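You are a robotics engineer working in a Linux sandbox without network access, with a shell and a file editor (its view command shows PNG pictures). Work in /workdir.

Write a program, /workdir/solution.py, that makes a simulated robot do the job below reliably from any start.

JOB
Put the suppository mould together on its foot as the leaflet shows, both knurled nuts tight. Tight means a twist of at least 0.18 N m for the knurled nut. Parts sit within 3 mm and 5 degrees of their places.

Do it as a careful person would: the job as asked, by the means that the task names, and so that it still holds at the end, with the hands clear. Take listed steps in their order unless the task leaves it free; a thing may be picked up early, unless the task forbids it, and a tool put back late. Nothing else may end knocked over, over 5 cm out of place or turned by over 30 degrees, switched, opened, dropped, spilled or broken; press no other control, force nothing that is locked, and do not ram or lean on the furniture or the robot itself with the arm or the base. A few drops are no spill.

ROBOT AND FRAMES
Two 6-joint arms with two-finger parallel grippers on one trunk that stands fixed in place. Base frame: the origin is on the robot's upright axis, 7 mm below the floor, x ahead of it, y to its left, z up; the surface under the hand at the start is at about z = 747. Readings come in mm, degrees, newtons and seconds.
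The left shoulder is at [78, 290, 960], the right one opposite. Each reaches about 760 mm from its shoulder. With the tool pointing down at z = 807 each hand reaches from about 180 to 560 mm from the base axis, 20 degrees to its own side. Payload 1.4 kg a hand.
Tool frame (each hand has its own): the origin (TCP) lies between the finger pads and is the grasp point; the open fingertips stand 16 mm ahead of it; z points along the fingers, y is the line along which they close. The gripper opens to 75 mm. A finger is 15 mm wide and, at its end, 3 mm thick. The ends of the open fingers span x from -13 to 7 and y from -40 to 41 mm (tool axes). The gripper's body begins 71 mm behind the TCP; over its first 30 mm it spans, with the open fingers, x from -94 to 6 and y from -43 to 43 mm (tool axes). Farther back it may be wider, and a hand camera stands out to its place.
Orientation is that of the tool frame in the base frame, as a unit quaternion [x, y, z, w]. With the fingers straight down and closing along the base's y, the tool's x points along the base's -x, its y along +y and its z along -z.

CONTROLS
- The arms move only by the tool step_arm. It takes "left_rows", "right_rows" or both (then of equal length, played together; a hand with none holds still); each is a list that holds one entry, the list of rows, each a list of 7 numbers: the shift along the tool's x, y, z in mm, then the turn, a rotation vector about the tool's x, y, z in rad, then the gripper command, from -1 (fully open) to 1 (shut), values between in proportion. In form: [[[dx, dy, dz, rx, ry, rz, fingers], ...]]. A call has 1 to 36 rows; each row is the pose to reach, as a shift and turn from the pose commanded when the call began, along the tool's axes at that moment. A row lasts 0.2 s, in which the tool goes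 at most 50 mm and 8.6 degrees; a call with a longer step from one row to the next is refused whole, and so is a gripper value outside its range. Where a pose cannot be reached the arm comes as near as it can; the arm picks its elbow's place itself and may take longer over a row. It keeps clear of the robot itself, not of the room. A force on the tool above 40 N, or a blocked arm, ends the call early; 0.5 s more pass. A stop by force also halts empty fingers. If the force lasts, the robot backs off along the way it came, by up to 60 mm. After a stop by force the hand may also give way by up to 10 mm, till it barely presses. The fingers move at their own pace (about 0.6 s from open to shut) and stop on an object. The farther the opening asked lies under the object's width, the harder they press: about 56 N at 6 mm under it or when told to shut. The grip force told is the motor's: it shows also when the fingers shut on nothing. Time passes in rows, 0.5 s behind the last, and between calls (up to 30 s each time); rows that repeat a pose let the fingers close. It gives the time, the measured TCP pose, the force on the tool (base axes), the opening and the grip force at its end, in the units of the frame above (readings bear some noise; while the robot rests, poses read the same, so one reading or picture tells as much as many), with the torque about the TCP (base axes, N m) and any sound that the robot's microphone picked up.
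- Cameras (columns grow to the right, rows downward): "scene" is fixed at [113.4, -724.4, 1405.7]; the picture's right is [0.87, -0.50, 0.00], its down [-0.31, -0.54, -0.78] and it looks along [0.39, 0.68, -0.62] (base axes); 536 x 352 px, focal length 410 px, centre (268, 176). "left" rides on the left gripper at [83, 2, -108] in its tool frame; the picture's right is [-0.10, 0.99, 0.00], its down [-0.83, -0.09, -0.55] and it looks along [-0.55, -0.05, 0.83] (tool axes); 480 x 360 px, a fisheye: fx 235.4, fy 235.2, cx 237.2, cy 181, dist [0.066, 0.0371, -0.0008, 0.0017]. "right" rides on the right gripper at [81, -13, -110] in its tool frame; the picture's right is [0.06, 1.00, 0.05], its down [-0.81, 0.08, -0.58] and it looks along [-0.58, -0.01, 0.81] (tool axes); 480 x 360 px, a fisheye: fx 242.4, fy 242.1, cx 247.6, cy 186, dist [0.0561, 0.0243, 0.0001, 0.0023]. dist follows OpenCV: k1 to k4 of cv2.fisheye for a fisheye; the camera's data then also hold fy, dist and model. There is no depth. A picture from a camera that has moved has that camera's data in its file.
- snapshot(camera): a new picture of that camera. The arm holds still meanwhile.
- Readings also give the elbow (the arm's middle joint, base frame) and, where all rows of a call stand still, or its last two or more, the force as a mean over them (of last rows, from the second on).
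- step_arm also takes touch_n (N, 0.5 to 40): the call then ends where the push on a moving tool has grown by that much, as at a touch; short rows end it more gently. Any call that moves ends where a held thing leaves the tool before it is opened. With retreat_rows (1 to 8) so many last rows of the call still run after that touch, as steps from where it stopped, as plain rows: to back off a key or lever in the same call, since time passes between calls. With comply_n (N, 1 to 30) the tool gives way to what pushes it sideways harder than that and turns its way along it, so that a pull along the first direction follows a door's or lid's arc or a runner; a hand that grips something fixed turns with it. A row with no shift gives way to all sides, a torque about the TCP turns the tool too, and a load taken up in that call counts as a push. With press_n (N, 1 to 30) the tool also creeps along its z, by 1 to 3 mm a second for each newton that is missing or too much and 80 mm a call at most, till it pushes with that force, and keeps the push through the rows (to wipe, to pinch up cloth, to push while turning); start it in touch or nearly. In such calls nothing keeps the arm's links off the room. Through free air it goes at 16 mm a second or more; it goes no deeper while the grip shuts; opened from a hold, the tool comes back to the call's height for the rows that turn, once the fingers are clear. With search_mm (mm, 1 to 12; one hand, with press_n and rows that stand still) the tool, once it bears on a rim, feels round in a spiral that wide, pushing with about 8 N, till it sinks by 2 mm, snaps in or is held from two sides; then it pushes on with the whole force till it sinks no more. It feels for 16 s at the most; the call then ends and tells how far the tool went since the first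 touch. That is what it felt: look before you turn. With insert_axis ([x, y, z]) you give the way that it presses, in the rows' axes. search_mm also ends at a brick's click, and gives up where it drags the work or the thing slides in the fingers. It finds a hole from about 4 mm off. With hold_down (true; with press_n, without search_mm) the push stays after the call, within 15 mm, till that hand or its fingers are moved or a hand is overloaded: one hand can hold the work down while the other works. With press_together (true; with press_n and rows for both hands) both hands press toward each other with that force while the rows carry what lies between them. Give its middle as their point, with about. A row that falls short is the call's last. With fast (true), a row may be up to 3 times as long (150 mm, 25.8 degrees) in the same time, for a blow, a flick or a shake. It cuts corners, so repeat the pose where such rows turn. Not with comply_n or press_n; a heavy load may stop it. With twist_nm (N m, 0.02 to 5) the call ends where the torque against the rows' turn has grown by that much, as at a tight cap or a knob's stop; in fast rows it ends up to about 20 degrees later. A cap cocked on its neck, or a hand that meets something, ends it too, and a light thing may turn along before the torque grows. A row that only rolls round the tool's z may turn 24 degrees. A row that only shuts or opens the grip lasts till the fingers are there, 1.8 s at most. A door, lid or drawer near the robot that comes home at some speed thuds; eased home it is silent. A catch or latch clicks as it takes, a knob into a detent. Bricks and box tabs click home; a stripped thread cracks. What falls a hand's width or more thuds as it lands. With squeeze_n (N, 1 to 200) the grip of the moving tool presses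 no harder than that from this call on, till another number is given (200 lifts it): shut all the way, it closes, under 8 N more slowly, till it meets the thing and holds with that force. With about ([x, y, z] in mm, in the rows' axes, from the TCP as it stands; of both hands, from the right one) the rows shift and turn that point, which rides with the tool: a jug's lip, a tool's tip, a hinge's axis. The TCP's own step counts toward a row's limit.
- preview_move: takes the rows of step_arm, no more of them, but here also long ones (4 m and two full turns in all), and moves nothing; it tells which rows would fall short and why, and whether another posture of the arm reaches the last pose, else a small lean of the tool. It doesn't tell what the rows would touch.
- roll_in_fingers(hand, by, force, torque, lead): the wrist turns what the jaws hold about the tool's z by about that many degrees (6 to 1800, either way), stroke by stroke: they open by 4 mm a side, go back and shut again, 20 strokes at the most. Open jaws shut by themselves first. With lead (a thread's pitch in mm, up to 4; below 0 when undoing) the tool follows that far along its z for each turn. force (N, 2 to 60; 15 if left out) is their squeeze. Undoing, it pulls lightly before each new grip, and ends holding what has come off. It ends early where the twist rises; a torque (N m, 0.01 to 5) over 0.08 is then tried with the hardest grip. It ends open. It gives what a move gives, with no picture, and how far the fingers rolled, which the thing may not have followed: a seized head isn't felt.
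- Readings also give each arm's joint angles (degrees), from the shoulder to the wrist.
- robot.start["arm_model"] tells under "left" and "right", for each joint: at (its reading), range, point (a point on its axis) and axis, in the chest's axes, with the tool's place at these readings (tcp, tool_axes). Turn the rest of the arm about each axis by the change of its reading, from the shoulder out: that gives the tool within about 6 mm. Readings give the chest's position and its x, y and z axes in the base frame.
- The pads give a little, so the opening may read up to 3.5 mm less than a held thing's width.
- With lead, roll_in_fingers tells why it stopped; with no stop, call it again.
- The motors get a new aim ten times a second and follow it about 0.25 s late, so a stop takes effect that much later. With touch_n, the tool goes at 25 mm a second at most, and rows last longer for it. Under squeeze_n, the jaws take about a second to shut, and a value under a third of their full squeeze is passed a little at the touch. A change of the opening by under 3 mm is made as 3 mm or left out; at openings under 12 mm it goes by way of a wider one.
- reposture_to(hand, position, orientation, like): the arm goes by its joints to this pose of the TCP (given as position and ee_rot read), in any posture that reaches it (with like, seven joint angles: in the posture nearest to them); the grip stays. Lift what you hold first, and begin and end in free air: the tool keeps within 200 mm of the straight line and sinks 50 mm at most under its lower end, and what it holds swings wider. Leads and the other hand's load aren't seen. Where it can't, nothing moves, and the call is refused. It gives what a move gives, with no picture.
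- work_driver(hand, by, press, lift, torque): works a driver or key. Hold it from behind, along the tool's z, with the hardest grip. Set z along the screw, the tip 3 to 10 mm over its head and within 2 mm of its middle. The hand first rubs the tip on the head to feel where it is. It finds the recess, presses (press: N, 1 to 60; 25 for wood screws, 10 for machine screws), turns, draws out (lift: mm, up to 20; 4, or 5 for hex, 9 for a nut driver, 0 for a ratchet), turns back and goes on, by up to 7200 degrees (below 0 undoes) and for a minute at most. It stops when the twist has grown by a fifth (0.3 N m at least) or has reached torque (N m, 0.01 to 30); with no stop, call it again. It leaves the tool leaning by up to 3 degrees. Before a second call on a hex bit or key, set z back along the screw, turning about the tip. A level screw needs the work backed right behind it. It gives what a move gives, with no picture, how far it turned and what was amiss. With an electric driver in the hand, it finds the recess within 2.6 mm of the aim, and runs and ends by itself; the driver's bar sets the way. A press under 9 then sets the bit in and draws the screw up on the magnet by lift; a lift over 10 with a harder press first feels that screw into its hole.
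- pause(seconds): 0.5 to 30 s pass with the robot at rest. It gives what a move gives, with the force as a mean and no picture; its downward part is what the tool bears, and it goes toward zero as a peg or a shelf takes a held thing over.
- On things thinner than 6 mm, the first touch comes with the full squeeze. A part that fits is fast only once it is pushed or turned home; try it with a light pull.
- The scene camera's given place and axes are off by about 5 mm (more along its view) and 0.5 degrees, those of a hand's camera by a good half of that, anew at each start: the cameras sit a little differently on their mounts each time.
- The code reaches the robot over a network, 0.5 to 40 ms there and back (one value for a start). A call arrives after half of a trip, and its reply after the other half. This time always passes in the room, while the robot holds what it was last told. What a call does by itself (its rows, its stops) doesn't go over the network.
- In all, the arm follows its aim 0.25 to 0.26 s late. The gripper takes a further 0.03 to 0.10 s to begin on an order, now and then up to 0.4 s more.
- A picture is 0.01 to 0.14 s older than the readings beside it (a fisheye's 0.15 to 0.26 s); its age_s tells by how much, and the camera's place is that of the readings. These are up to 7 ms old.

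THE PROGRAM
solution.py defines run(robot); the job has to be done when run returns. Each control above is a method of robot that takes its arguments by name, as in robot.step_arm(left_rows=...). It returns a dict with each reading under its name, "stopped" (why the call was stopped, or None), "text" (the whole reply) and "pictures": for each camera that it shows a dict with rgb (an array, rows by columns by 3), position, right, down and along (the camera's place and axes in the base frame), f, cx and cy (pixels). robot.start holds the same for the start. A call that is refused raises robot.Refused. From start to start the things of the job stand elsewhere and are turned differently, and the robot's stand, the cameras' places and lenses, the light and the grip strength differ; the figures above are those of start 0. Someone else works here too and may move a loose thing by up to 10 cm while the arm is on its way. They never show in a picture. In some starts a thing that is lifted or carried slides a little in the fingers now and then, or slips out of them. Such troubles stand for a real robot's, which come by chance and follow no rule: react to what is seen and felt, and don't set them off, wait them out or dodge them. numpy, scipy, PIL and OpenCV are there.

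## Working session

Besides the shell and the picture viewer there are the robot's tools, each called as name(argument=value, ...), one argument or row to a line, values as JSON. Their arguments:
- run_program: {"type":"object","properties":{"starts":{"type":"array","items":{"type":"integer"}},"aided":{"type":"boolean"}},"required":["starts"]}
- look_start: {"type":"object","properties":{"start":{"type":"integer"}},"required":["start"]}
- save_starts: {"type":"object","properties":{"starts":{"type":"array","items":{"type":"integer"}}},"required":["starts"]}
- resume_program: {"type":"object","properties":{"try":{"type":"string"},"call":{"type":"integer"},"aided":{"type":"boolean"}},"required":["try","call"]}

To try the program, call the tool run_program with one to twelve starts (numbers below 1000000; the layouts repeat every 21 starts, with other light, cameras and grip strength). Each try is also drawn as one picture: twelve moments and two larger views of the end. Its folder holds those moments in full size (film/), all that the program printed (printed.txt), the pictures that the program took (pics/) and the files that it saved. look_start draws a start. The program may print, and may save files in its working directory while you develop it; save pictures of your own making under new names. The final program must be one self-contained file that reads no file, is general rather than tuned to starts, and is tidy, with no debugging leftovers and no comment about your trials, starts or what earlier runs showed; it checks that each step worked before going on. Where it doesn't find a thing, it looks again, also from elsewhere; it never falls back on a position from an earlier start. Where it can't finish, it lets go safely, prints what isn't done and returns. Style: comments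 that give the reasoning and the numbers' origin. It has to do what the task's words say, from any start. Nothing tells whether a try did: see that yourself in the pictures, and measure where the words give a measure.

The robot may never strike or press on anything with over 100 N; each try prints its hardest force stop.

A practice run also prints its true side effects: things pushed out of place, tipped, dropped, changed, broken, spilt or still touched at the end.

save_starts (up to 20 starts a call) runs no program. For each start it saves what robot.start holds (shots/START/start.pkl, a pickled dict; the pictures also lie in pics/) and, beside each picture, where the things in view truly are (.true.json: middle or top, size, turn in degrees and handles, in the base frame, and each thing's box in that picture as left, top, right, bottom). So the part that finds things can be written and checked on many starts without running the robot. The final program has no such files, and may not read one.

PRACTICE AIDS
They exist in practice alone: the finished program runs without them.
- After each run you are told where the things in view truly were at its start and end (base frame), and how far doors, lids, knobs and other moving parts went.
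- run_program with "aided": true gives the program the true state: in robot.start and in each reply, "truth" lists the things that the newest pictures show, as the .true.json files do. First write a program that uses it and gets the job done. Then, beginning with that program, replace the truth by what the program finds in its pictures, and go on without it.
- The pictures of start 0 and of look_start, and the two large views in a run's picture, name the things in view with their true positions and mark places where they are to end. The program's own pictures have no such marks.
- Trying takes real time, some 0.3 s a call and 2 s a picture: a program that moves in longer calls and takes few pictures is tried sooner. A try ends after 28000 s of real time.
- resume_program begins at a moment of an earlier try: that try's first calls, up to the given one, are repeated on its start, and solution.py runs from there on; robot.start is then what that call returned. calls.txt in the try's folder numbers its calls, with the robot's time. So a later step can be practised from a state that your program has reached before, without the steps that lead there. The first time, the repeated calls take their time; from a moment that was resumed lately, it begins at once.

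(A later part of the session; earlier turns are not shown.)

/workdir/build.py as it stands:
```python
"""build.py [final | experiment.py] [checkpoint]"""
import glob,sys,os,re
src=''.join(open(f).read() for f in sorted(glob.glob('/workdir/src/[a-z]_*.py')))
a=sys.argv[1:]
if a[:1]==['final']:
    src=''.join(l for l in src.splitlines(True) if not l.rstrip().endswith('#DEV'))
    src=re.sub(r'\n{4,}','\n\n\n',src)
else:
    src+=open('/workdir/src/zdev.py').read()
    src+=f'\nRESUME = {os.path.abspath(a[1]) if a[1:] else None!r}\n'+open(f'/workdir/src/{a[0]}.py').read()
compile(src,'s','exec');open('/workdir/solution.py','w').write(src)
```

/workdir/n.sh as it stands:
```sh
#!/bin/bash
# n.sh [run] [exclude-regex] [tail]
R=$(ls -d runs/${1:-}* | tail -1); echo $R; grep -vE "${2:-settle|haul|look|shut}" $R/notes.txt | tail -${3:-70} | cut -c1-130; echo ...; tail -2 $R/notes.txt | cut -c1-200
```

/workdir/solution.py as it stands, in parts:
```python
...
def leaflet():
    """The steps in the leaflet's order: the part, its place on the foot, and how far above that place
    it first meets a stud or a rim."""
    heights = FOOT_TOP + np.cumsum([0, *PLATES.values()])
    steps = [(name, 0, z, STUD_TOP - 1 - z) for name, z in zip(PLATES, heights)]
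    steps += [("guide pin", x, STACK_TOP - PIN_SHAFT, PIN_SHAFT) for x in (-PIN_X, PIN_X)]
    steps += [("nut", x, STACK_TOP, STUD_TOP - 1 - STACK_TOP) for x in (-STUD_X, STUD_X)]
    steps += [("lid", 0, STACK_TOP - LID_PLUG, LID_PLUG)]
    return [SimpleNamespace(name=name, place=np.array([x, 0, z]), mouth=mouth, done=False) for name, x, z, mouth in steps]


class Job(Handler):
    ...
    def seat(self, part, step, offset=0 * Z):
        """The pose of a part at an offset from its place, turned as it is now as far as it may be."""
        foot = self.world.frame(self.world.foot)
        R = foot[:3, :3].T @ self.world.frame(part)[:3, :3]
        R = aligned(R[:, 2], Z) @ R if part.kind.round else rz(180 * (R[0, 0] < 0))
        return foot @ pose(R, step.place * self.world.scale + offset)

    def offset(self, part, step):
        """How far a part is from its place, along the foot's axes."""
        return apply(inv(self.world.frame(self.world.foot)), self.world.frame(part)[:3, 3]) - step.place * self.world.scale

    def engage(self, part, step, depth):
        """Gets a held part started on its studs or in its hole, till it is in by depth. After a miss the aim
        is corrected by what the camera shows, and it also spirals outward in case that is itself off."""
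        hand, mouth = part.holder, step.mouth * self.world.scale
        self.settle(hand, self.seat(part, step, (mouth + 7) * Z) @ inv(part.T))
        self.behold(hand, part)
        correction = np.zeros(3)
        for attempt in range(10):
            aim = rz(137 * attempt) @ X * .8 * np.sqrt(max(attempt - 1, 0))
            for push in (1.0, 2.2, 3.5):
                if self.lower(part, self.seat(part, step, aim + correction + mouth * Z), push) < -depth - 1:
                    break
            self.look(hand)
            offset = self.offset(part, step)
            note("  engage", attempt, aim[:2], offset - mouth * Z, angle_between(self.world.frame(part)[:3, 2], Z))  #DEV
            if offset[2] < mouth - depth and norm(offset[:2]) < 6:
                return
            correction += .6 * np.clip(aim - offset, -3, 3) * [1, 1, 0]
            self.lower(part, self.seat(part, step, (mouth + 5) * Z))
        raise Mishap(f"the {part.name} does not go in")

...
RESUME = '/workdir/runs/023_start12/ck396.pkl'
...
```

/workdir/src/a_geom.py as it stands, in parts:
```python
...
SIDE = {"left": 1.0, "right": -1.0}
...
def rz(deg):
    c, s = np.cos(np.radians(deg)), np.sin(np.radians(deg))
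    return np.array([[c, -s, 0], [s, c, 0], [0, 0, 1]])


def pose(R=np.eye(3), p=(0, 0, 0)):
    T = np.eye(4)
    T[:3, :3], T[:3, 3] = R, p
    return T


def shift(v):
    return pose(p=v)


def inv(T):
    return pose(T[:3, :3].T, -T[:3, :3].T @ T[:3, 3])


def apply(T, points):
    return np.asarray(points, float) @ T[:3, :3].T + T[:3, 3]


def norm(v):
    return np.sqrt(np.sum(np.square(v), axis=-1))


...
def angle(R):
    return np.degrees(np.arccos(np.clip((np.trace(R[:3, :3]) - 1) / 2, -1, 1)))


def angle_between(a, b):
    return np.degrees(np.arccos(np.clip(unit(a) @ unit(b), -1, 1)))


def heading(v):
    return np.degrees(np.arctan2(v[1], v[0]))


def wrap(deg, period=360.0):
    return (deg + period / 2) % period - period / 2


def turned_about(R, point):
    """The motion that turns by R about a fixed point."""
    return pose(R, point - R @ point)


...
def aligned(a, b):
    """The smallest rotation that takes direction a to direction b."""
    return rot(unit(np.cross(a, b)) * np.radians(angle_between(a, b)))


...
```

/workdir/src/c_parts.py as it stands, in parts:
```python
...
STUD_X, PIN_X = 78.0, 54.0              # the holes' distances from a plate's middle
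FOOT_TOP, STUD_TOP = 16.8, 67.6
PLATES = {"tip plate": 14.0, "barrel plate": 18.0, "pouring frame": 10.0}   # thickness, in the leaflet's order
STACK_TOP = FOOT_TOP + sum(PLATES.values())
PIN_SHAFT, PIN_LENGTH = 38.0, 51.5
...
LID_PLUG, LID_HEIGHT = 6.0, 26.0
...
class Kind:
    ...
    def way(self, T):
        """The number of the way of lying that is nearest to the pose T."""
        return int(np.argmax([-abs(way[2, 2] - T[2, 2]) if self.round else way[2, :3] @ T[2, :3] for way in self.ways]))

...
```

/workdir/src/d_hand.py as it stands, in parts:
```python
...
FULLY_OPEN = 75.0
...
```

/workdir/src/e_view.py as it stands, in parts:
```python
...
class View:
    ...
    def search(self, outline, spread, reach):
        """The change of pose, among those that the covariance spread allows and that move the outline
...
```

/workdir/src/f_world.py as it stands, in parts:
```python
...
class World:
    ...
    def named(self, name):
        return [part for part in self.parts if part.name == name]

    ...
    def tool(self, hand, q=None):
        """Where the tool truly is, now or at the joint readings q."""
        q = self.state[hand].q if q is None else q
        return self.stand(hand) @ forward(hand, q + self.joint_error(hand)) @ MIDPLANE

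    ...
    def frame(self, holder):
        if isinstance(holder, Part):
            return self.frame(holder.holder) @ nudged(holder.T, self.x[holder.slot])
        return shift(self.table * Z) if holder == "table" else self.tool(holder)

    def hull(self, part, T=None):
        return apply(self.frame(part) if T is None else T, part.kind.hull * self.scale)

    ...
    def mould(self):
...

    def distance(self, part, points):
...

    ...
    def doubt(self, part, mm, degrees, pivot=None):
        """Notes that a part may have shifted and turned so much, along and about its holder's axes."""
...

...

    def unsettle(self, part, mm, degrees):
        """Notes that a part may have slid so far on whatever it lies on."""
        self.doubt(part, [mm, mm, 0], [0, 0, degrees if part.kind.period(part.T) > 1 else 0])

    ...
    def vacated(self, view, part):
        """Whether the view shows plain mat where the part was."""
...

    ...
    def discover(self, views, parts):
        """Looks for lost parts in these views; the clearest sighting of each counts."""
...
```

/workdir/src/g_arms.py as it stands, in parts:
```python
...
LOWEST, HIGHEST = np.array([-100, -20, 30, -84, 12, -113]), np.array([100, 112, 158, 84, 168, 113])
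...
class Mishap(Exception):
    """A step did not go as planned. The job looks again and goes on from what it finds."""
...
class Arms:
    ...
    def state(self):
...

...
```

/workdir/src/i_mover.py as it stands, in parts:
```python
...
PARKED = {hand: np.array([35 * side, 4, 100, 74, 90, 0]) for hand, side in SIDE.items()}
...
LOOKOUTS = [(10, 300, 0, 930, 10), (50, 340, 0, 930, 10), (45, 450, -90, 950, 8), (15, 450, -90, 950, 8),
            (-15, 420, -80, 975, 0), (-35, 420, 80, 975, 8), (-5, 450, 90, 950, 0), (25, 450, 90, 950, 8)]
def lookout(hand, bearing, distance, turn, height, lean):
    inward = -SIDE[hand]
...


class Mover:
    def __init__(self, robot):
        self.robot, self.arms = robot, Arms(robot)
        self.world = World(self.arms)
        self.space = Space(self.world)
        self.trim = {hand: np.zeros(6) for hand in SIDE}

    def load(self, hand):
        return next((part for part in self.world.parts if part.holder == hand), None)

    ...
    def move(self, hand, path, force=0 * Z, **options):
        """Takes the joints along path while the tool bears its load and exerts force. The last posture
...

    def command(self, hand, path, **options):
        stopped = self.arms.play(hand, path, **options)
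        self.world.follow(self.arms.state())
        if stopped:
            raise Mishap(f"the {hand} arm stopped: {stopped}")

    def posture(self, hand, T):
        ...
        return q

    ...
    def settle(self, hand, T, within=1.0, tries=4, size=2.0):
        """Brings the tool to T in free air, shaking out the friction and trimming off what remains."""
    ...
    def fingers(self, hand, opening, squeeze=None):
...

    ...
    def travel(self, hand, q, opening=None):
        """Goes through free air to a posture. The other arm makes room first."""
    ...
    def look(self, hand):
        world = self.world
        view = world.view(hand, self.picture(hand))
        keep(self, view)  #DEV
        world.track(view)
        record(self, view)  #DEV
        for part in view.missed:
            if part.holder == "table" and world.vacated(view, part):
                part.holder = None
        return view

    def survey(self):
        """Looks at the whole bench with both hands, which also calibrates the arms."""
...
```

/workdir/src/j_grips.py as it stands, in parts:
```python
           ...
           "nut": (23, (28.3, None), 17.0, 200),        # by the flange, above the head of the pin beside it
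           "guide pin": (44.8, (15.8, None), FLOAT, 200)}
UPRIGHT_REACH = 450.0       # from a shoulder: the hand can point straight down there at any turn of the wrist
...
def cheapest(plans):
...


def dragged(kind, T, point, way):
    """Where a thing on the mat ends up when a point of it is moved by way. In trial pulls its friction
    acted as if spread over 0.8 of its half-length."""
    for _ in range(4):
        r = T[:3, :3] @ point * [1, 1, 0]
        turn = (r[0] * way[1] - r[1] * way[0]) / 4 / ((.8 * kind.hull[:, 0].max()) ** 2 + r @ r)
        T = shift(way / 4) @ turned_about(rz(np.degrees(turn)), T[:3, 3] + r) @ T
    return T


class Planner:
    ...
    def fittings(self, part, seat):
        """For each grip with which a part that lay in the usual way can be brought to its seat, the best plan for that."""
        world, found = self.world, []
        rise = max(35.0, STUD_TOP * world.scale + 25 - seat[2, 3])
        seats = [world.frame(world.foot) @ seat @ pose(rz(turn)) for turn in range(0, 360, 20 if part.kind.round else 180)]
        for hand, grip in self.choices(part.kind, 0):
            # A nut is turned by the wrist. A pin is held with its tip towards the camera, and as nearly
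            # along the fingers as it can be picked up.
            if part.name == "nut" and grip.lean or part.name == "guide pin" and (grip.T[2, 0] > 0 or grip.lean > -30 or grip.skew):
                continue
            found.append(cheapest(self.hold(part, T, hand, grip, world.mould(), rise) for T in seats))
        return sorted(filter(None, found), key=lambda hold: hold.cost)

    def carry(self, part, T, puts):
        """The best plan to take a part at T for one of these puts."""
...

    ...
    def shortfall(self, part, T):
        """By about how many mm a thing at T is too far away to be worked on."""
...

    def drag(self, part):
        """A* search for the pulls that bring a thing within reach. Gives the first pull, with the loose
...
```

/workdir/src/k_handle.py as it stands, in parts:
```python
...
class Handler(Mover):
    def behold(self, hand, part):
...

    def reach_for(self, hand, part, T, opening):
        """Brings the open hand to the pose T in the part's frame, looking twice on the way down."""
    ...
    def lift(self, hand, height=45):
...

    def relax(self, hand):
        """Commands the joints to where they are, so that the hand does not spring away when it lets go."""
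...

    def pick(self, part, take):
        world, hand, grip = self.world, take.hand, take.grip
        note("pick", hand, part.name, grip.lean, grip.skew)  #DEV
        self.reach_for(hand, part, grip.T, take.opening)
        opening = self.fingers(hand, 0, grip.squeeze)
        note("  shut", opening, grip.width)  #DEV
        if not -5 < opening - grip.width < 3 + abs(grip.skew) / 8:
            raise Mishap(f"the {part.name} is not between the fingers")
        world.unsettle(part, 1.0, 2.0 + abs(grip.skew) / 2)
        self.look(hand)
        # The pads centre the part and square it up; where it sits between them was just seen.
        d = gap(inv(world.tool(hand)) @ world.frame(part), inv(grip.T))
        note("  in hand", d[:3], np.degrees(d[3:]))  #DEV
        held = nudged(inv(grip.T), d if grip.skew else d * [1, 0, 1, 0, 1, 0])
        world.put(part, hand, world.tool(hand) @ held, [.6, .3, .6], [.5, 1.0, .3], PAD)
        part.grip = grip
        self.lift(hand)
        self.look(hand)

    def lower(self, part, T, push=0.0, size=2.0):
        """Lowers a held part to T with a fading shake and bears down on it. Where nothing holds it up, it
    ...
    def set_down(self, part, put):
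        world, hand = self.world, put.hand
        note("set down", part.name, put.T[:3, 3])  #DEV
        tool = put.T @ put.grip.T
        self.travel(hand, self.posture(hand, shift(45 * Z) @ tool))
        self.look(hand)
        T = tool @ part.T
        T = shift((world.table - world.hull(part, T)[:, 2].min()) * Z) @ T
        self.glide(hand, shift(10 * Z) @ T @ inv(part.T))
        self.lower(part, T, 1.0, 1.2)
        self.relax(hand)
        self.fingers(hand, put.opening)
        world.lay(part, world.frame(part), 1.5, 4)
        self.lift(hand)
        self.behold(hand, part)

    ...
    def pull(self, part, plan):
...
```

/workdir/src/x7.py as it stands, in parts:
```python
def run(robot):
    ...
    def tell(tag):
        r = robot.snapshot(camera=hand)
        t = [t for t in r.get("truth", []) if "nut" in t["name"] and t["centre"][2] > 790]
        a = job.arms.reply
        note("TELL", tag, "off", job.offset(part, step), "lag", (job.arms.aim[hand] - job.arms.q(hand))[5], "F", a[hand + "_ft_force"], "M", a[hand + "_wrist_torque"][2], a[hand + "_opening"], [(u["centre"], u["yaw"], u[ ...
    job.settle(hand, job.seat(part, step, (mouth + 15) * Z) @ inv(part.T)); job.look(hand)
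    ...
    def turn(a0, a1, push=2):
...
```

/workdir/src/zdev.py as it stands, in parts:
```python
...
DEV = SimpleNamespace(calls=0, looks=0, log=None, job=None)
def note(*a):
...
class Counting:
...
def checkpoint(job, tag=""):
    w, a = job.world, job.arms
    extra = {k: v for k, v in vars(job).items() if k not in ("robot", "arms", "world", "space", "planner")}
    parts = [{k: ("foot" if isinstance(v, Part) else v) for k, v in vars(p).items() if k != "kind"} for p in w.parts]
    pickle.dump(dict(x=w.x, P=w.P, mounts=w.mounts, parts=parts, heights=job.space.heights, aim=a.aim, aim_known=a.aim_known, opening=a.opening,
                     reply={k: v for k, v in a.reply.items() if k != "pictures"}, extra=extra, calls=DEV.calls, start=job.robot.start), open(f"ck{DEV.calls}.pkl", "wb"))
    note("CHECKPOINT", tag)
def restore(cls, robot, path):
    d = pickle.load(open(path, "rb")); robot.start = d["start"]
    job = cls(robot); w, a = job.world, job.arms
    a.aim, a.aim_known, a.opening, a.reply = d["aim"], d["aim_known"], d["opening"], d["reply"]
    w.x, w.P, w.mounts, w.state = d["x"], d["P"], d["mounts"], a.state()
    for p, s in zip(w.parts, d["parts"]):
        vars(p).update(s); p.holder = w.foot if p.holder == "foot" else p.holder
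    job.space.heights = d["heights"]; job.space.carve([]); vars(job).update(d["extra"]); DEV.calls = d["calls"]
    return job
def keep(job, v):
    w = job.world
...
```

```bash
cd /workdir
python3 - <<'E'
import re
s=open('src/j_grips.py').read()
s=s.replace('''            found.append(cheapest(self.hold(part, T, hand, grip, world.mould(), rise) for T in seats))
        return sorted(filter(None, found), key=lambda hold: hold.cost)
''','''            holds = [self.hold(part, T, hand, grip, world.mould(), rise) for T in seats]
            found.append(longest_stroke(holds) if part.name == "nut" else cheapest(holds))
        return sorted(filter(None, found), key=lambda hold: hold.cost)
''').replace('''def dragged(''','''def longest_stroke(holds):
    """Of holds all round a nut, anticlockwise, the one from which the hand can turn it farthest."""
    costs = np.array([hold.cost for hold in holds])
    for i, hold in enumerate(holds):
        onward = list(itertools.takewhile(np.isfinite, np.roll(costs[::-1], i + 1)))
        hold.span = 360 / len(holds) * (len(onward) - 1)
        hold.cost = np.mean(onward) + 400 / hold.span if hold.span >= 100 else np.inf
    return cheapest(holds)


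def dragged(''')
open('src/j_grips.py','w').write(s)

s=open('src/f_world.py').read()
s=s.replace('''    def unsettle(self''','''    def lose(self, part):
        """Notes that a part is gone. Its pose still tells where to begin the search."""
        part.T, part.holder = inv(self.frame("table")) @ self.frame(part), None

    def unsettle(self''')
open('src/f_world.py','w').write(s)

s=open('src/i_mover.py').read()
s=s.replace('''world.vacated(view, part):
                part.holder = None''','''world.vacated(view, part):
                world.lose(part)''')
s=s.replace('''        if stopped:
            raise Mishap(''','''        if stopped and not ("twist_nm" in options and "twist" in stopped):
            raise Mishap(''')
s+='''
    def seek(self, part):
        """Looks for a lost part, first from the lookouts that face where it was. Each search looks from slightly other places."""
        world = self.world
        note("seek", part.name, part.T[:3, 3])  #DEV
        self.searches += 1
        vary = np.sin(self.searches * np.array([1, 2, 3, 4, 5])) * [8, 10, 10, 0, 0] - [0, 10, 0, 0, 0]
        posts = [(hand, lookout(hand, *(place + vary))) for hand in SIDE for place in LOOKOUTS]

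        def aside(post):
            camera = world.tool(*post) @ world.mounts[post[0]]
            return norm(camera[:2, 3] + 80 * camera[:2, 2] - part.T[:2, 3])

        for hand, q in sorted(posts, key=aside):
            self.travel(hand, np.clip(q, LOWEST, HIGHEST), 0)
            world.discover([self.look(hand)], [part])
            if part.holder:
                note("  found", part.T[:3, 3], part.kind.way(part.T))  #DEV
                return True
        return False
'''
s=s.replace('''for hand in SIDE}

    def load(''','''for hand in SIDE}
        self.searches = 0

    def load(''')
open('src/i_mover.py','w').write(s)
E
cat > src/l_job.py <<'E'


# ----------------------------------------------------------------------------------------------
# The job
# ----------------------------------------------------------------------------------------------

PITCH = 1.25        # an M8 thread
# A nut that runs freely reads up to 0.12 N m, which is friction in the joints, and the pads slip on
# the knurl at about 0.55. So SNUG is the first sure sign of the seat, and TIGHT is 0.18 with a margin.
SNUG, TIGHT = .18, .38


def leaflet():
    """The steps in the leaflet's order: the part, its place on the foot, and how far above that place
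    it first meets a stud or a rim."""
    heights = FOOT_TOP + np.cumsum([0, *PLATES.values()])
    steps = [(name, 0, z, STUD_TOP - 1 - z) for name, z in zip(PLATES, heights)]
    steps += [("guide pin", x, STACK_TOP - PIN_SHAFT, PIN_SHAFT) for x in (-PIN_X, PIN_X)]
    steps += [("nut", x, STACK_TOP, STUD_TOP - STACK_TOP) for x in (-STUD_X, STUD_X)]
    steps += [("lid", 0, STACK_TOP - LID_PLUG, LID_PLUG)]
    return [SimpleNamespace(name=name, place=np.array([x, 0, z]), mouth=mouth, part=None, done=False)
            for name, x, z, mouth in steps]


class Job(Handler):
    def __init__(self, robot):
        super().__init__(robot)
        self.planner, self.steps = Planner(self.world, self.space), leaflet()

    def relay(self, part, fittings=(), keep_off=()):
        plan = self.planner.relay(part, fittings, keep_off)
        if plan:
            if part.holder == "table":
                self.pick(part, plan.take)
            self.set_down(part, plan.put)
        return bool(plan)

    def draw_near(self, part):
        plan = self.planner.drag(part)
        if plan and plan.cleared:
            nearest = min(plan.cleared, key=lambda p: self.world.distance(part, self.world.hull(p)).min())
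            return self.relay(nearest, keep_off=[plan.swept])
        if plan:
            self.pull(part, plan)
        return bool(plan)

    def seat(self, part, step, offset=0 * Z):
        """The pose of a part at an offset from its place, turned as it is now as far as it may be."""
        foot = self.world.frame(self.world.foot)
        R = foot[:3, :3].T @ self.world.frame(part)[:3, :3]
        R = aligned(R[:, 2], Z) @ R if part.kind.round else rz(180 * (R[0, 0] < 0))
        return foot @ pose(R, step.place * self.world.scale + offset)

    def offset(self, part, step):
        """How far a part is from its place, along the foot's axes."""
        return apply(inv(self.world.frame(self.world.foot)), self.world.frame(part)[:3, 3]) - step.place * self.world.scale

    # ---- nuts --------------------------------------------------------------------------------

    def circle(self, hand, start, centre, first, last, push=0.0, **options):
        """Takes the tool clockwise round a vertical axis, between two angles from the pose start. Gives the angle reached."""
        angles = np.linspace(first, last, 2 + int(abs(last - first) / 7))
        self.move(hand, [self.posture(hand, turned_about(rz(-a), centre) @ start) for a in angles], -push * Z, **options)
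        middle = (first + last) / 2
        return middle + wrap(heading(start[:3, 0]) - heading(self.world.tool(hand)[:3, 0]) - middle)

    def threads(self, nut, step, span):
        """Gives a nut that rests on its stud the first turn. It has caught the thread if it then stands a light pull."""
        hand, T = nut.holder, self.seat(nut, step, self.offset(nut, step) * [.5, .5, 1])
        self.circle(hand, T @ inv(nut.T), T[:3, 3], 0, span, 2.0)
        if self.lower(nut, T @ pose(rz(-span)), -3.0, 1.0) < 3:
            return True
        self.circle(hand, shift(8 * Z) @ T @ inv(nut.T), T[:3, 3], span, 0)
        return False

    def stroke(self, hand, centre, span):
        """Turns the gripped nut by up to span degrees, in small steps once it bears. Gives the angle and the twists felt."""
        start = self.world.tool(hand)
        turned, twists = self.circle(hand, start, centre, 0, span, twist_nm=SNUG), []
        note("  stroke", turned, self.arms.reply[hand + "_wrist_torque"][2], self.arms.reply["stopped"])  #DEV
        while turned < span - 8 and len(twists) < 8 and max(twists, default=0) < TIGHT:
            self.circle(hand, start, centre, turned + 3, turned + 6)
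            turned += 6
            twists.append(self.arms.reply[hand + "_wrist_torque"][2])
        return turned, twists

    def tighten(self, nut, step, put):
        """Runs a started nut down stroke by stroke, seeing it sink, till the twist shows that it is tight."""
        world, hand = self.world, put.hand
        world.put(nut, world.foot, pose(put.T[:3, :3], world.frame(nut)[:3, 3]), [.3, .3, 1], [.3, .3, 0])
        self.reach_for(hand, nut, put.grip.T, put.opening)
        for _ in range(int(1.5 * 360 * step.mouth / PITCH / put.span)):
            self.grasp(hand, nut, put.grip)
            centre = world.frame(nut)[:3, 3]
            turned, twists = self.stroke(hand, centre, put.span - 10)
            note("  nut", self.offset(nut, step), twists)  #DEV
            self.release(hand, put.opening)
            nut.T = shift(-PITCH * turned / 360 * Z) @ nut.T
            world.doubt(nut, [0, 0, .2], 0)
            if max(twists, default=0) >= TIGHT or len(twists) == 8 and np.mean(twists) > SNUG:
                self.lift(hand)
                self.look(hand)
                note("  tight", self.offset(nut, step))  #DEV
                step.done = True
                return
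            self.circle(hand, shift(4 * Z) @ world.frame(nut) @ put.grip.T, centre, turned, 0)
            self.behold(hand, nut)
            self.settle(hand, world.frame(nut) @ put.grip.T, within=1.5, tries=2, size=1.5)
        raise Mishap("the nut does not get tight")

    # ---- fitting -----------------------------------------------------------------------------

    def engage(self, part, step, put):
        """Gets a held part started on its studs or in its hole. After a miss the aim is corrected by
        what the camera shows, and it also spirals outward in case that is itself off."""
        hand, mouth = part.holder, step.mouth * self.world.scale
        self.settle(hand, self.seat(part, step, (mouth + 12) * Z) @ inv(part.T))
        self.behold(hand, part)
        correction = np.zeros(3)
        for attempt in range(10):
            aim = rz(137 * attempt) @ X * .8 * np.sqrt(max(attempt - 1, 0))
            for push in (0.0, 1.0, 2.0) if part.name == "nut" else (1.0, 2.2, 3.5):
                if self.lower(part, self.seat(part, step, aim + correction + mouth * Z), push) < -5:
                    break
            self.look(hand)
            offset = self.offset(part, step)
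            note("  engage", attempt, aim[:2], offset - mouth * Z, angle_between(self.world.frame(part)[:3, 2], Z))  #DEV
            if self.threads(part, step, put.span - 10) if part.name == "nut" else offset[2] < mouth - 4 and norm(offset[:2]) < 6:
                return
            correction += .6 * np.clip(aim - offset, -3, 3) * [1, 1, 0]
            self.lower(part, self.seat(part, step, (mouth + 5) * Z))
        raise Mishap(f"the {part.name} does not go in")

    def fit(self, part, step, put):
        world, hand, mouth = self.world, put.hand, step.mouth * self.world.scale
        note("fit", part.name)  #DEV
        self.travel(hand, self.posture(hand, shift((mouth + 25) * Z) @ put.T @ inv(part.T)))
        self.behold(hand, part)
        self.engage(part, step, put)
        if part.name != "nut":
            rest = 9 if part.name == "guide pin" else 0
            for height in np.linspace(mouth - 5, rest, 2 + int(mouth / 20))[1:]:
                self.lower(part, self.seat(part, step, height * Z), 2.0)
        self.release(hand, put.opening)
        world.put(part, world.foot, self.seat(part, step, (part.name == "nut") * (mouth - .6) * Z), [.5, .5, 2], .5)
        step.part = part
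        self.lift(hand, 60)
        self.look(hand)
        note("  seated", self.offset(part, step))  #DEV
        step.done = part.name != "nut"

    def advance(self, step):
        world, planner = self.world, self.planner
        seat = shift(step.place * world.scale)
        for part in filter(None, map(self.load, SIDE)):
            puts = [put for put in planner.fittings(part, seat) if put.hand == part.holder] if part.name == step.name else []
            put = min(puts, key=lambda put: angle(part.T @ put.grip.T), default=None)
            if put and angle(part.T @ put.grip.T) < 8:
                self.fit(part, step, put)
                return True
            return self.relay(part)
        for part in world.parts:
            if not part.holder and self.seek(part):
                return True
        if step.part:
            self.tighten(step.part, step, planner.fittings(step.part, seat)[0])
            return True
        if planner.shortfall(world.foot, world.frame(world.foot)) > (15 if self.steps[0].done else 0):
            return self.draw_near(world.foot)
        parts = [part for part in world.named(step.name) if part.holder == "table"]
        fittings = planner.fittings(parts[0], seat)
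        for part in parts:
            plan = planner.carry(part, world.frame(part), fittings)
            if plan:
                self.pick(part, plan.take)
                self.fit(part, step, plan.put)
                return True
        return any(self.relay(part, fittings) for part in parts) or step.name in PLATES and self.draw_near(parts[0])

    def recover(self):
        world = self.world
        for hand in SIDE:
            part, opening = self.load(hand), world.state[hand].opening
            if part and not -6 < opening - part.grip.width < 8:
                world.lose(part)
            if abs(self.arms.q(hand) - PARKED[hand]).max() > 8:
                if not self.load(hand) and self.arms.opening[hand] == 0:
                    self.release(hand, opening + 14)
                if world.tool(hand)[2, 3] < world.table + 150:
                    self.lift(hand, 30)
                for part in self.look(hand).missed:
                    if part.holder == "table":
                        world.lose(part)
E
python3 - <<'E'
s=open('/workdir/src/k_handle.py').read()
s=s.replace('''    def pick(self, part, take):''','''    def grasp(self, hand, part, grip):
        opening = self.fingers(hand, 0, grip.squeeze)
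        note("  shut", opening, grip.width)  #DEV
        if not -5 < opening - grip.width < 3 + abs(grip.skew) / 8:
            raise Mishap(f"the {part.name} is not between the fingers")

    def release(self, hand, opening):
        self.relax(hand)
        self.fingers(hand, min(opening, FULLY_OPEN))

    def pick(self, part, take):''').replace('''        opening = self.fingers(hand, 0, grip.squeeze)
        note("  shut", opening, grip.width)  #DEV
        if not -5 < opening - grip.width < 3 + abs(grip.skew) / 8:
            raise Mishap(f"the {part.name} is not between the fingers")
        world.unsettle''','''        self.grasp(hand, part, grip)
        world.unsettle''').replace('''        self.relax(hand)
        self.fingers(hand, put.opening)
''','''        self.release(hand, put.opening)
''')
open('/workdir/src/k_handle.py','w').write(s)
E
cat > src/x3.py <<'E'
def run(robot):
    robot = Counting(robot); t0 = time.time(); mishaps = 0
    try:
        if RESUME: job = restore(Job, robot, RESUME)
        else: job = Job(robot); job.survey()
        for a, b in zip(job.steps, leaflet()): a.mouth = b.mouth; vars(a).setdefault("part", None)
        for step in job.steps:
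            for _ in range(25):
                if step.done: break
                checkpoint(job, step.name)
                try:
                    if not job.advance(step): print("stuck", step.name); return
                except Mishap as e:
                    note("MISHAP", str(e)); mishaps += 1
                    if mishaps > 5: print("mishaps", step.name, e); return
                    job.recover()
            else: print("too long", step.name); return
        for hand in SIDE: job.travel(hand, PARKED[hand])
        print("done", mishaps, round(time.time() - t0))
    except BaseException: note(traceback.format_exc()); print(traceback.format_exc()[-100:])
E
python3 - <<'E'
s=open('/workdir/src/zdev.py').read()
s=s.replace('''"space", "planner")}
''','''"space", "planner")}
    extra["steps"] = [SimpleNamespace(**{**vars(s), "part": s.part and w.parts.index(s.part)}) for s in job.steps]
''').replace('''DEV.calls = d["calls"]
''','''DEV.calls = d["calls"]
    for s in job.steps: s.part = vars(s).get("part") and w.parts[s.part]
''')
open('/workdir/src/zdev.py','w').write(s)
E
python3 build.py x3 runs/023_start12/ck382.pkl
```

```text
(no output)
```

resume_program(
  try="023_start12",
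  call=382,
)

```text
start 12: the program ran to its end; ended at 1756 s after 173 calls; force stops 0; side effects: the hand isn't clear of sm pin0; picture: runs/031_start12/film.png
truly, at the start (base frame, mm): tip plate middle [353.0, 78.0, 756.0], turned -83.0 degrees; barrel plate middle [563.0, -298.0, 758.0], turned 5.0 degrees; pouring frame middle [498.0, 152.0, 754.0], turned 173.0 degrees; guide pin middle [510.0, 254.0, 755.0], turned -18.0 degrees; guide pin middle [437.0, -142.0, 755.0], turned 52.0 degrees; dust lid middle [438.0, -403.0, 762.0], turned 6.0 degrees; knurled nut middle [420.0, -179.0, 763.0], turned -170.0 degrees; knurled nut middle [344.0, -170.0, 763.0], turned -20.0 degrees; pin block middle [437.0, -3.0, 766.0], turned -79.0 degrees; mould foot middle [563.0, -134.0, 782.0], turned -90.0 degrees
truly, at the end (base frame, mm): tip plate middle [484.0, -193.0, 773.0], turned -83.0 degrees; barrel plate middle [483.0, -193.0, 788.0], turned 97.0 degrees; pouring frame middle [483.0, -193.0, 802.0], turned 97.0 degrees; guide pin middle [490.0, -246.0, 795.0], turned 56.0 degrees; guide pin middle [477.0, -139.0, 795.0], turned -10.0 degrees; dust lid middle [438.0, -403.0, 762.0], turned 6.0 degrees; knurled nut middle [266.0, 2.0, 763.0], turned -170.0 degrees; knurled nut middle [492.0, -270.0, 822.0], turned -11.0 degrees; mould foot middle [483.0, -193.0, 782.0], turned -83.0 degrees; pin block middle [437.0, -3.0, 766.0], turned -79.0 degrees; leaflet middle [749.0, -58.0, 872.0], turned -88.0 degrees
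mishaps nut the right arm stopped: stopped in row 15 (right hand): the held thing left the tool; the commanded pose is now the measured one
```

```bash
cd /workdir && ./n.sh 031 "settle|shut" 100
```

```text
runs/031_start12
382 CHECKPOINT nut
382 pick right nut 0 0
385   look r nut:0.88/1.0/0.3
387   look r nut:0.91/1.0/1.2
392   look r nut:0.99/0.6/0.4
392   in hand [ 0.92  0.11 -0.13] [-0.09  0.11  0.19]
394   look r nut:0.96/0.6/0.3
394 fit nut
397   look r nut:0.93/0.6/0.5
400   look r nut:0.86/0.6/0.3
401   lower [-0.33 -0.26  0.42] [0.05 0.14 0.08] [0.9, -0.5, -1.2]
402   lower [-0.39 -0.22  0.25] [-0.12  0.1  -0.16] [-0.6, 0.7, 0.9]
403   lower [-0.44 -0.12 -0.03] [-0.06  0.19 -0.1 ] [-0.5, 0.6, 1.8]
404   look r !pour:0.66/0.3/1.3 nut:0.90/0.6/0.4
404   engage 0 [0. 0.] [0.06 0.33 0.25] 0.22
406   lower [0.88 1.03 0.27] [ 0.18 -0.13  0.06] [0.6, 0.6, -4.0]
410   look r pour:0.78/0.5/4.4 nut:0.82/1.0/0.7
410   seated [0.12 0.03 8.81]
410 CHECKPOINT nut
413   look r nut:0.78/1.0/0.5
415   look r nut:0.90/1.0/1.4
421   stroke 209.82 0.03 None
421   nut [-0.23  0.01  8.38] []
425   look r pour:0.72/0.3/2.3 nut:0.92/1.0/1.0
429   stroke 209.29 0.05 None
429   nut [-0.34  0.01  8.12] []
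433   look r !pour:0.71/0.3/1.8 nut:0.88/1.0/0.4 !guid:0.97/0.1/0.8
436   stroke 209.36 0.07 None
436   nut [-0.27  0.04  7.31] []
440   look r !pour:0.71/0.3/2.2 nut:0.86/1.0/0.4
443 MISHAP the right arm stopped: stopped in row 22 (right hand): the torque grew by the amount asked; the commanded pose is now t
447   look r pour:0.97/0.7/1.7 nut:0.87/1.0/3.8 guid:1.00/0.5/1.1
447 CHECKPOINT nut
450   look r nut:0.84/1.0/0.2
452   look r nut:0.86/1.0/1.7
457   stroke 209.04 0.00 None
457   nut [-0.49  0.13  5.73] []
461   look r pour:0.85/0.3/1.8 nut:0.90/1.0/1.9 !guid:0.88/0.2/0.4
464 MISHAP the right arm stopped: stopped in row 25 (right hand): the torque grew by the amount asked; the commanded pose is now t
468   look r pour:0.90/0.7/1.9 nut:0.91/1.0/2.5 guid:1.00/0.6/1.7
468 CHECKPOINT nut
472   look r nut:0.83/1.0/0.4
474   look r nut:0.87/1.0/1.5
478   stroke 208.76 0.04 None
478   nut [-0.6   0.11  4.55] []
482   look r pour:0.91/0.3/2.1 nut:0.85/1.0/1.8 !guid:1.00/0.2/0.3
485   stroke 209.75 0.03 None
485   nut [-0.62  0.08  4.3 ] []
489   look r pour:0.93/0.3/2.3 nut:0.86/1.0/1.1 !guid:0.91/0.2/0.3
492 MISHAP the right arm stopped: stopped in row 22 (right hand): the torque grew by the amount asked; the commanded pose is now t
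496   look r pour:0.95/0.7/1.4 nut:0.96/1.0/3.5 guid:1.00/0.6/0.5
496 CHECKPOINT nut
499   look r nut:0.88/1.0/0.5
501   look r nut:0.85/1.0/0.2
506   stroke 209.75 0.03 None
506   nut [-0.52  0.29  2.63] []
510   look r pour:0.94/0.3/2.4 nut:0.93/1.0/1.6 !guid:0.92/0.2/0.2
513 MISHAP the right arm stopped: stopped in row 8 (right hand): the torque grew by the amount asked; the commanded pose is now th
517   look r nut:0.82/1.0/0.8
517 CHECKPOINT nut
520   look r nut:0.88/1.0/0.3
522   look r nut:0.86/1.0/0.3
527   stroke 209.45 -0.02 None
527   nut [-0.6   0.23  1.81] []
531   look r pour:0.96/0.3/2.3 nut:0.89/1.0/1.7 !guid:0.93/0.3/0.5
534 MISHAP the right arm stopped: stopped in row 22 (right hand): the torque grew by the amount asked; the commanded pose is now t
538   look r pour:0.93/0.7/1.3 nut:0.91/1.0/2.5 guid:1.00/0.5/0.3
538 CHECKPOINT nut
541   look r nut:0.86/1.0/0.2
543   look r nut:0.87/0.9/0.2
548   stroke 206.04 0.51 None
548   nut [-0.47  0.27  0.76] []
552   look r pour:0.95/0.3/2.4 nut:0.89/0.9/1.2 !guid:0.93/0.3/0.4
555 MISHAP the right arm stopped: stopped in row 15 (right hand): the held thing left the tool; the commanded pose is now the meas
...
554   shut 26.60 28.02
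555 MISHAP the right arm stopped: stopped in row 15 (right hand): the held thing left the tool; the commanded pose is now the measured one
```

```bash
cd /workdir && python3 - <<'E'
s=open('src/i_mover.py').read()
s=s.replace('''if stopped and not ("twist_nm" in options and "twist" in stopped):''','if stopped:')
open('src/i_mover.py','w').write(s)
s=open('src/l_job.py').read()
a=s.index("    def circle(");b=s.index("    def threads(")
s=s[:a]+'''    def circle(self, hand, start, centre, first, last, push=0.0):
        """Takes the tool clockwise round a vertical axis, between two angles from the pose start."""
        angles = np.linspace(first, last, 2 + int(abs(last - first) / 7.5))[1:]
        self.move(hand, [self.posture(hand, turned_about(rz(-a), centre) @ start) for a in angles], -push * Z)

'''+s[b:]
a=s.index("    def stroke(");b=s.index("    # ---- fitting")
s=s[:a]+'''    def stroke(self, hand, centre, span):
        """Turns the gripped nut by up to span degrees, in small steps while it bears. Gives the angle, and
        whether the nut is tight; a weak grip slips before TIGHT, which shows as a twist that stays high."""
        start, turned, twists = self.world.tool(hand), 0, []
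        while turned < span:
            onward = min(turned + (21 if max(twists[-3:], default=SNUG) < SNUG else 4), span)
            self.circle(hand, start, centre, turned, onward)
            turned = onward
            twists.append(self.arms.reply[hand + "_wrist_torque"][2])
            if twists[-1] >= TIGHT or sum(twist > (SNUG + TIGHT) / 2 for twist in twists) > 5:
                note("  twists", twists)  #DEV
                return turned, True
        note("  twists", twists)  #DEV
        return turned, False

    def tighten(self, nut, step, put):
        """Runs a started nut down stroke by stroke, seeing it sink, till the twist shows that it is tight."""
        world, hand = self.world, put.hand
        world.put(nut, world.foot, pose(put.T[:3, :3], world.frame(nut)[:3, 3]), [.3, .3, 1], [.3, .3, 0])
        self.reach_for(hand, nut, put.grip.T, put.opening)
        for _ in range(int(1.5 * 360 * step.mouth / PITCH / put.span)):
            self.grasp(hand, nut, put.grip)
            centre = world.frame(nut)[:3, 3]
            turned, tight = self.stroke(hand, centre, put.span - 10)
            self.release(hand, put.opening)
            nut.T = shift(-PITCH * turned / 360 * Z) @ nut.T
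            world.doubt(nut, [0, 0, .2], 0)
            if tight:
                self.lift(hand)
                self.look(hand)
                note("  tight", self.offset(nut, step))  #DEV
                step.done = True
                return
            self.circle(hand, shift(4 * Z) @ world.frame(nut) @ put.grip.T, centre, turned, 0)
            self.behold(hand, nut)
            self.settle(hand, world.frame(nut) @ put.grip.T, within=1.5, tries=2, size=1.5)
        raise Mishap("the nut does not get tight")

'''+s[b:]
open('src/l_job.py','w').write(s)
E
python3 build.py x3 runs/031_start12/ck517.pkl
```

```text
(no output)
```

resume_program(
  try="031_start12",
  call=517,
)

```text
start 12: the program ran to its end; ended at 2357 s after 316 calls; force stops 0; side effects: none; picture: runs/032_start12/film.png
truly, at the start (base frame, mm): tip plate middle [353.0, 78.0, 756.0], turned -83.0 degrees; barrel plate middle [563.0, -298.0, 758.0], turned 5.0 degrees; pouring frame middle [498.0, 152.0, 754.0], turned 173.0 degrees; guide pin middle [510.0, 254.0, 755.0], turned -18.0 degrees; guide pin middle [437.0, -142.0, 755.0], turned 52.0 degrees; dust lid middle [438.0, -403.0, 762.0], turned 6.0 degrees; knurled nut middle [420.0, -179.0, 763.0], turned -170.0 degrees; knurled nut middle [344.0, -170.0, 763.0], turned -20.0 degrees; pin block middle [437.0, -3.0, 766.0], turned -79.0 degrees; mould foot middle [563.0, -134.0, 782.0], turned -90.0 degrees
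truly, at the end (base frame, mm): tip plate middle [484.0, -193.0, 773.0], turned -83.0 degrees; barrel plate middle [483.0, -193.0, 788.0], turned 97.0 degrees; pouring frame middle [483.0, -193.0, 802.0], turned 97.0 degrees; guide pin middle [490.0, -246.0, 795.0], turned 56.0 degrees; guide pin middle [477.0, -139.0, 795.0], turned -9.0 degrees; dust lid middle [483.0, -192.0, 814.0], turned 97.0 degrees; knurled nut middle [474.0, -116.0, 822.0], turned 138.0 degrees; knurled nut middle [492.0, -270.0, 822.0], turned -5.0 degrees; mould foot middle [483.0, -193.0, 782.0], turned -83.0 degrees
done 0 975
```

```bash
cd /workdir && ./n.sh 032 "settle|shut" 100
```

```text
runs/032_start12
517 CHECKPOINT nut
520   look r nut:0.83/1.0/0.3
522   look r nut:0.84/1.0/1.0
537   twists [0.03, 0.04, 0.03, 0.01, 0.06, 0.0, 0.04, 0.05, 0.03, 0.04, 0.02]
541   look r pour:0.86/0.3/1.6 nut:0.90/1.0/1.8 !guid:0.93/0.3/0.3
554   twists [0.04, -0.02, 0.03, 0.03, 0.06, 0.04, 0.02, 0.02, 0.03, 0.01, 0.0]
558   look r pour:0.98/0.3/2.2 nut:0.91/0.9/0.9 !guid:0.93/0.3/0.3
567   twists [0.01, 0.01, 0.04, 0.04, 0.11, 0.37, 0.46]
571   look r nut:0.83/1.0/0.5
571   tight [-0.42  0.21  0.14]
571 CHECKPOINT nut
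571 pick right nut 0 0
573   look r nut:0.88/1.0/0.5
575   look r nut:0.80/1.0/0.8
580   look r nut:0.99/0.6/1.1
580   in hand [-0.14  0.16  0.55] [-0.1  -0.08 -0.02]
582   look r nut:0.91/0.6/0.8
582 fit nut
584   look r pour:0.90/0.6/3.6 nut:0.99/0.8/2.5 nut:0.88/0.6/0.4
586   look r foot:1.00/0.2/1.5 pour:0.92/0.6/2.1 nut:0.97/0.8/3.6 nut:0.94/0.6/0.3 guid:1.00/0.5/0.8 guid:1.00/0.6/0.4
587   lower [ 0.35 -0.09  1.05] [-0.05 -0.15  0.14] [-0.8, -1.2, -0.5]
588   lower [ 0.04 -0.06  0.75] [-0.06  0.1  -0.15] [-0.4, -0.4, -0.1]
589   lower [-0.15 -0.08  0.51] [ 0.   -0.04 -0.11] [-2.4, -0.5, -0.5]
590   look r foot:0.97/0.2/1.1 pour:0.91/0.6/3.7 nut:0.94/0.6/3.3 nut:0.98/0.6/0.6 guid:0.96/0.5/0.9 guid:1.00/0.6/0.5
590   engage 0 [0. 0.] [-0.44 -0.36  1.49] 0.27
592   lower [ 0.81  0.89 -0.63] [ 0.22 -0.01  0.1 ] [0.8, 0.7, -3.5]
596   look r nut:0.72/1.0/0.7
596   seated [ 0.05 -0.05  9.37]
596 CHECKPOINT nut
599   look r pour:0.92/0.6/2.7 !pin :0.70/0.7/0.4 nut:0.96/0.8/1.1 nut:0.84/1.0/0.5
601   look r pour:0.94/0.6/1.9 nut:0.97/0.8/0.8 nut:0.93/1.0/0.5 guid:1.00/0.6/0.1
616   twists [0.02, 0.05, 0.02, 0.04, 0.01, 0.07, 0.02, 0.05, 0.08, 0.06, 0.04]
620   look r foot:1.00/0.2/0.9 pour:0.94/0.6/3.2 nut:0.94/0.6/2.4 nut:0.89/1.0/0.4 guid:0.92/0.5/0.4 guid:0.94/0.6/0.4
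633   twists [-0.01, 0.05, 0.04, 0.04, 0.01, 0.04, 0.07, 0.08, 0.07, 0.01, 0.09]
637   look r foot:0.99/0.2/1.0 pour:0.94/0.6/2.9 nut:0.93/0.6/1.5 nut:0.89/1.0/0.8 guid:0.92/0.5/0.4 guid:0.82/0.6/0.4
650   twists [0.09, 0.04, 0.04, 0.07, 0.09, 0.05, 0.03, 0.04, 0.04, 0.04, 0.04]
654   look r foot:0.99/0.2/1.0 pour:0.96/0.6/3.1 nut:0.94/0.6/1.6 nut:0.87/1.0/0.4 guid:0.96/0.5/0.4 guid:0.82/0.6/0.3
667   twists [0.02, 0.06, 0.07, 0.04, 0.05, 0.02, 0.01, 0.04, 0.02, 0.07, 0.07]
671   look r foot:0.98/0.2/0.8 pour:0.94/0.6/3.6 nut:0.94/0.6/2.2 nut:0.89/1.0/1.0 guid:1.00/0.5/0.6 guid:0.82/0.6/0.4
684   twists [0.09, 0.06, 0.03, 0.03, 0.03, 0.02, 0.04, 0.08, 0.01, 0.04, 0.03]
688   look r foot:0.99/0.2/0.7 pour:0.92/0.6/3.1 nut:0.94/0.6/1.5 nut:0.90/1.0/0.8 guid:0.92/0.5/0.4 guid:0.75/0.6/0.2
701   twists [0.04, 0.0, 0.03, 0.09, 0.03, 0.05, 0.03, 0.04, 0.05, 0.06, 0.04]
705   look r foot:0.99/0.2/0.5 pour:0.93/0.6/3.5 nut:0.92/0.6/1.7 nut:0.87/1.0/0.8 guid:0.92/0.5/0.3 guid:0.78/0.6/0.3
718   twists [0.05, 0.03, 0.06, 0.06, 0.02, 0.04, 0.05, 0.07, 0.04, 0.02, 0.02]
722   look r foot:0.98/0.2/0.7 pour:0.94/0.6/2.9 nut:0.93/0.6/1.3 nut:0.89/1.0/0.2 guid:0.93/0.5/0.4 guid:0.77/0.6/0.3
735   twists [0.06, 0.07, 0.09, 0.0, 0.05, 0.04, 0.05, 0.06, 0.02, 0.04, 0.05]
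739   look r foot:0.97/0.2/0.8 pour:0.93/0.6/2.9 nut:0.94/0.5/1.4 nut:0.91/1.0/0.6 guid:0.96/0.5/0.4 guid:0.79/0.6/0.3
752   twists [0.07, 0.02, 0.06, 0.05, 0.04, 0.04, 0.08, 0.02, 0.04, 0.08, 0.02]
756   look r foot:0.99/0.2/0.9 pour:0.92/0.6/3.3 nut:0.91/0.5/1.0 nut:0.92/1.0/1.1 guid:0.93/0.5/0.5 guid:0.79/0.6/0.4
769   twists [0.08, 0.06, 0.03, 0.0, 0.07, 0.05, 0.04, 0.02, 0.07, 0.03, 0.06]
773   look r foot:1.00/0.2/0.8 pour:0.93/0.6/3.4 nut:0.90/0.5/1.9 nut:0.91/1.0/0.2 guid:0.93/0.5/0.4 guid:0.78/0.6/0.2
787   twists [0.03, 0.04, 0.09, 0.03, 0.01, 0.07, 0.04, 0.02, 0.05, 0.04, 0.04]
791   look r foot:0.99/0.2/0.6 pour:0.95/0.6/3.1 nut:0.90/0.4/1.5 nut:0.91/1.0/0.3 guid:0.96/0.5/0.6 guid:0.81/0.6/0.3
799   twists [-0.02, 0.04, 0.01, 0.02, 0.11, 0.38]
803   look r pour:0.94/0.6/2.2 nut:0.90/0.9/3.2 nut:0.77/1.0/2.1
803   tight [-0.24 -0.22  0.58]
803 CHECKPOINT lid
803 pick right lid 0 0
805   look r lid:1.00/0.9/0.4
807   look r lid:0.99/0.8/2.6 nut:0.84/0.8/2.1
812   look r lid:1.00/0.6/0.8 nut:0.81/0.8/2.0
812   in hand [ 0.85  0.05 -0.2 ] [-0.12  0.22  0.  ]
814   look r lid:1.00/0.6/0.9
814 fit lid
816   look r pour:0.96/0.3/1.1 lid:1.00/0.6/1.5 nut:1.00/1.0/4.8 guid:0.84/0.8/0.2
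818   look r foot:1.00/0.4/1.5 !pour:0.72/0.3/1.3 lid:0.94/0.6/1.3 nut:1.00/1.0/3.1 !nut:0.85/0.2/1.3 guid:1.00/0.8/0.7
819   lower [-1.2   1.81 -0.54] [0.16 0.16 0.03] [0.4, 0.3, -0.2]
820   lower [-1.54  1.76 -0.72] [0.23 0.24 0.03] [0.6, -0.1, 0.4]
821   lower [-1.65  2.52 -0.84] [0.26 0.47 0.03] [1.2, 1.0, 2.8]
822   look r foot:1.00/0.4/1.0 pour:1.00/0.2/2.4 lid:1.00/0.6/1.2 nut:0.97/1.0/1.0 !nut:0.85/0.1/1.0 guid:0.89/0.8/0.5 !guid:0.62/
822   engage 0 [0. 0.] [ 1.99  1.   -0.22] 0.44
823   lower [-1.03  1.09 -1.44] [-0.06  0.23  0.04] [0.7, 0.2, -0.9]
824   lower [-1.29  1.6  -0.48] [0.01 0.16 0.04] [1.5, 1.8, 0.7]
825   lower [-1.79  1.28 -5.44] [-0.02  0.48  0.04] [1.1, 0.4, 0.1]
826   look r foot:1.00/0.4/0.8 pour:0.76/0.3/1.7 lid:0.98/0.6/0.9 nut:0.98/1.0/3.1 guid:0.90/0.7/0.2
826   engage 1 [-0.  0.] [-0.03  0.94 -5.49] 0.59
827   lower [-0.98  0.09 -0.26] [-0.2   0.09 -0.13] [0.3, 0.0, 2.1]
831   look r !pour:0.71/0.4/0.9 lid:1.00/0.9/3.2 nut:0.99/1.0/3.5 guid:0.76/0.8/0.2
831   seated [0.53 0.95 0.37]
...
831   look r !pour:0.71/0.4/0.9 lid:1.00/0.9/3.2 nut:0.99/1.0/3.5 guid:0.76/0.8/0.2
831   seated [0.53 0.95 0.37]
```

View /workdir/runs/032_start12/film.png

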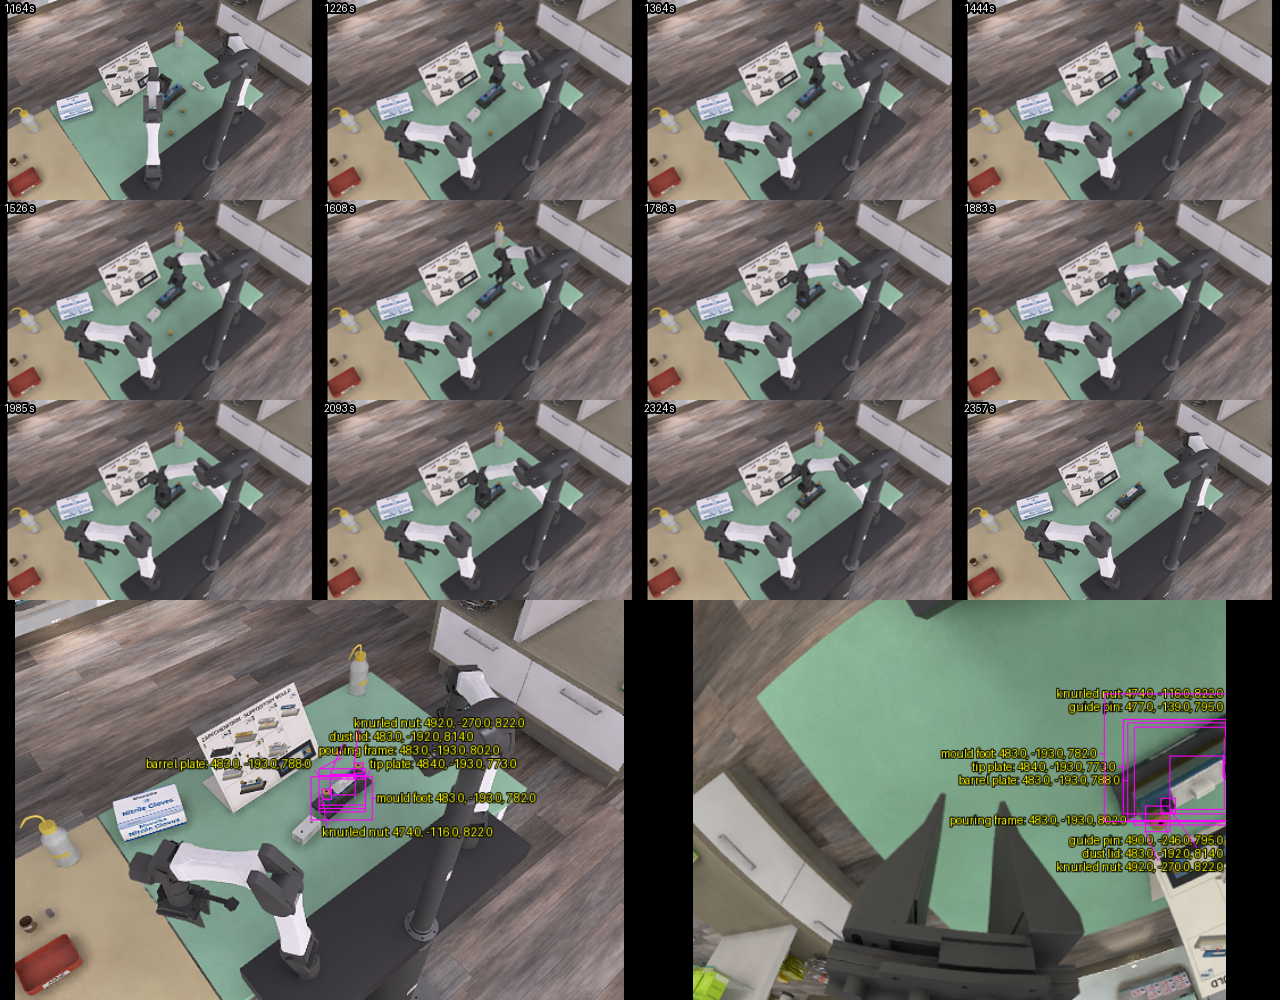

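```bash
cd /workdir; df -h . | tail -1; du -sh runs; du -sh runs/032*
```

```text
/dev/vda        252G  5.0G   77G   7% /
1.3G	runs
28M	runs/032_start12
```

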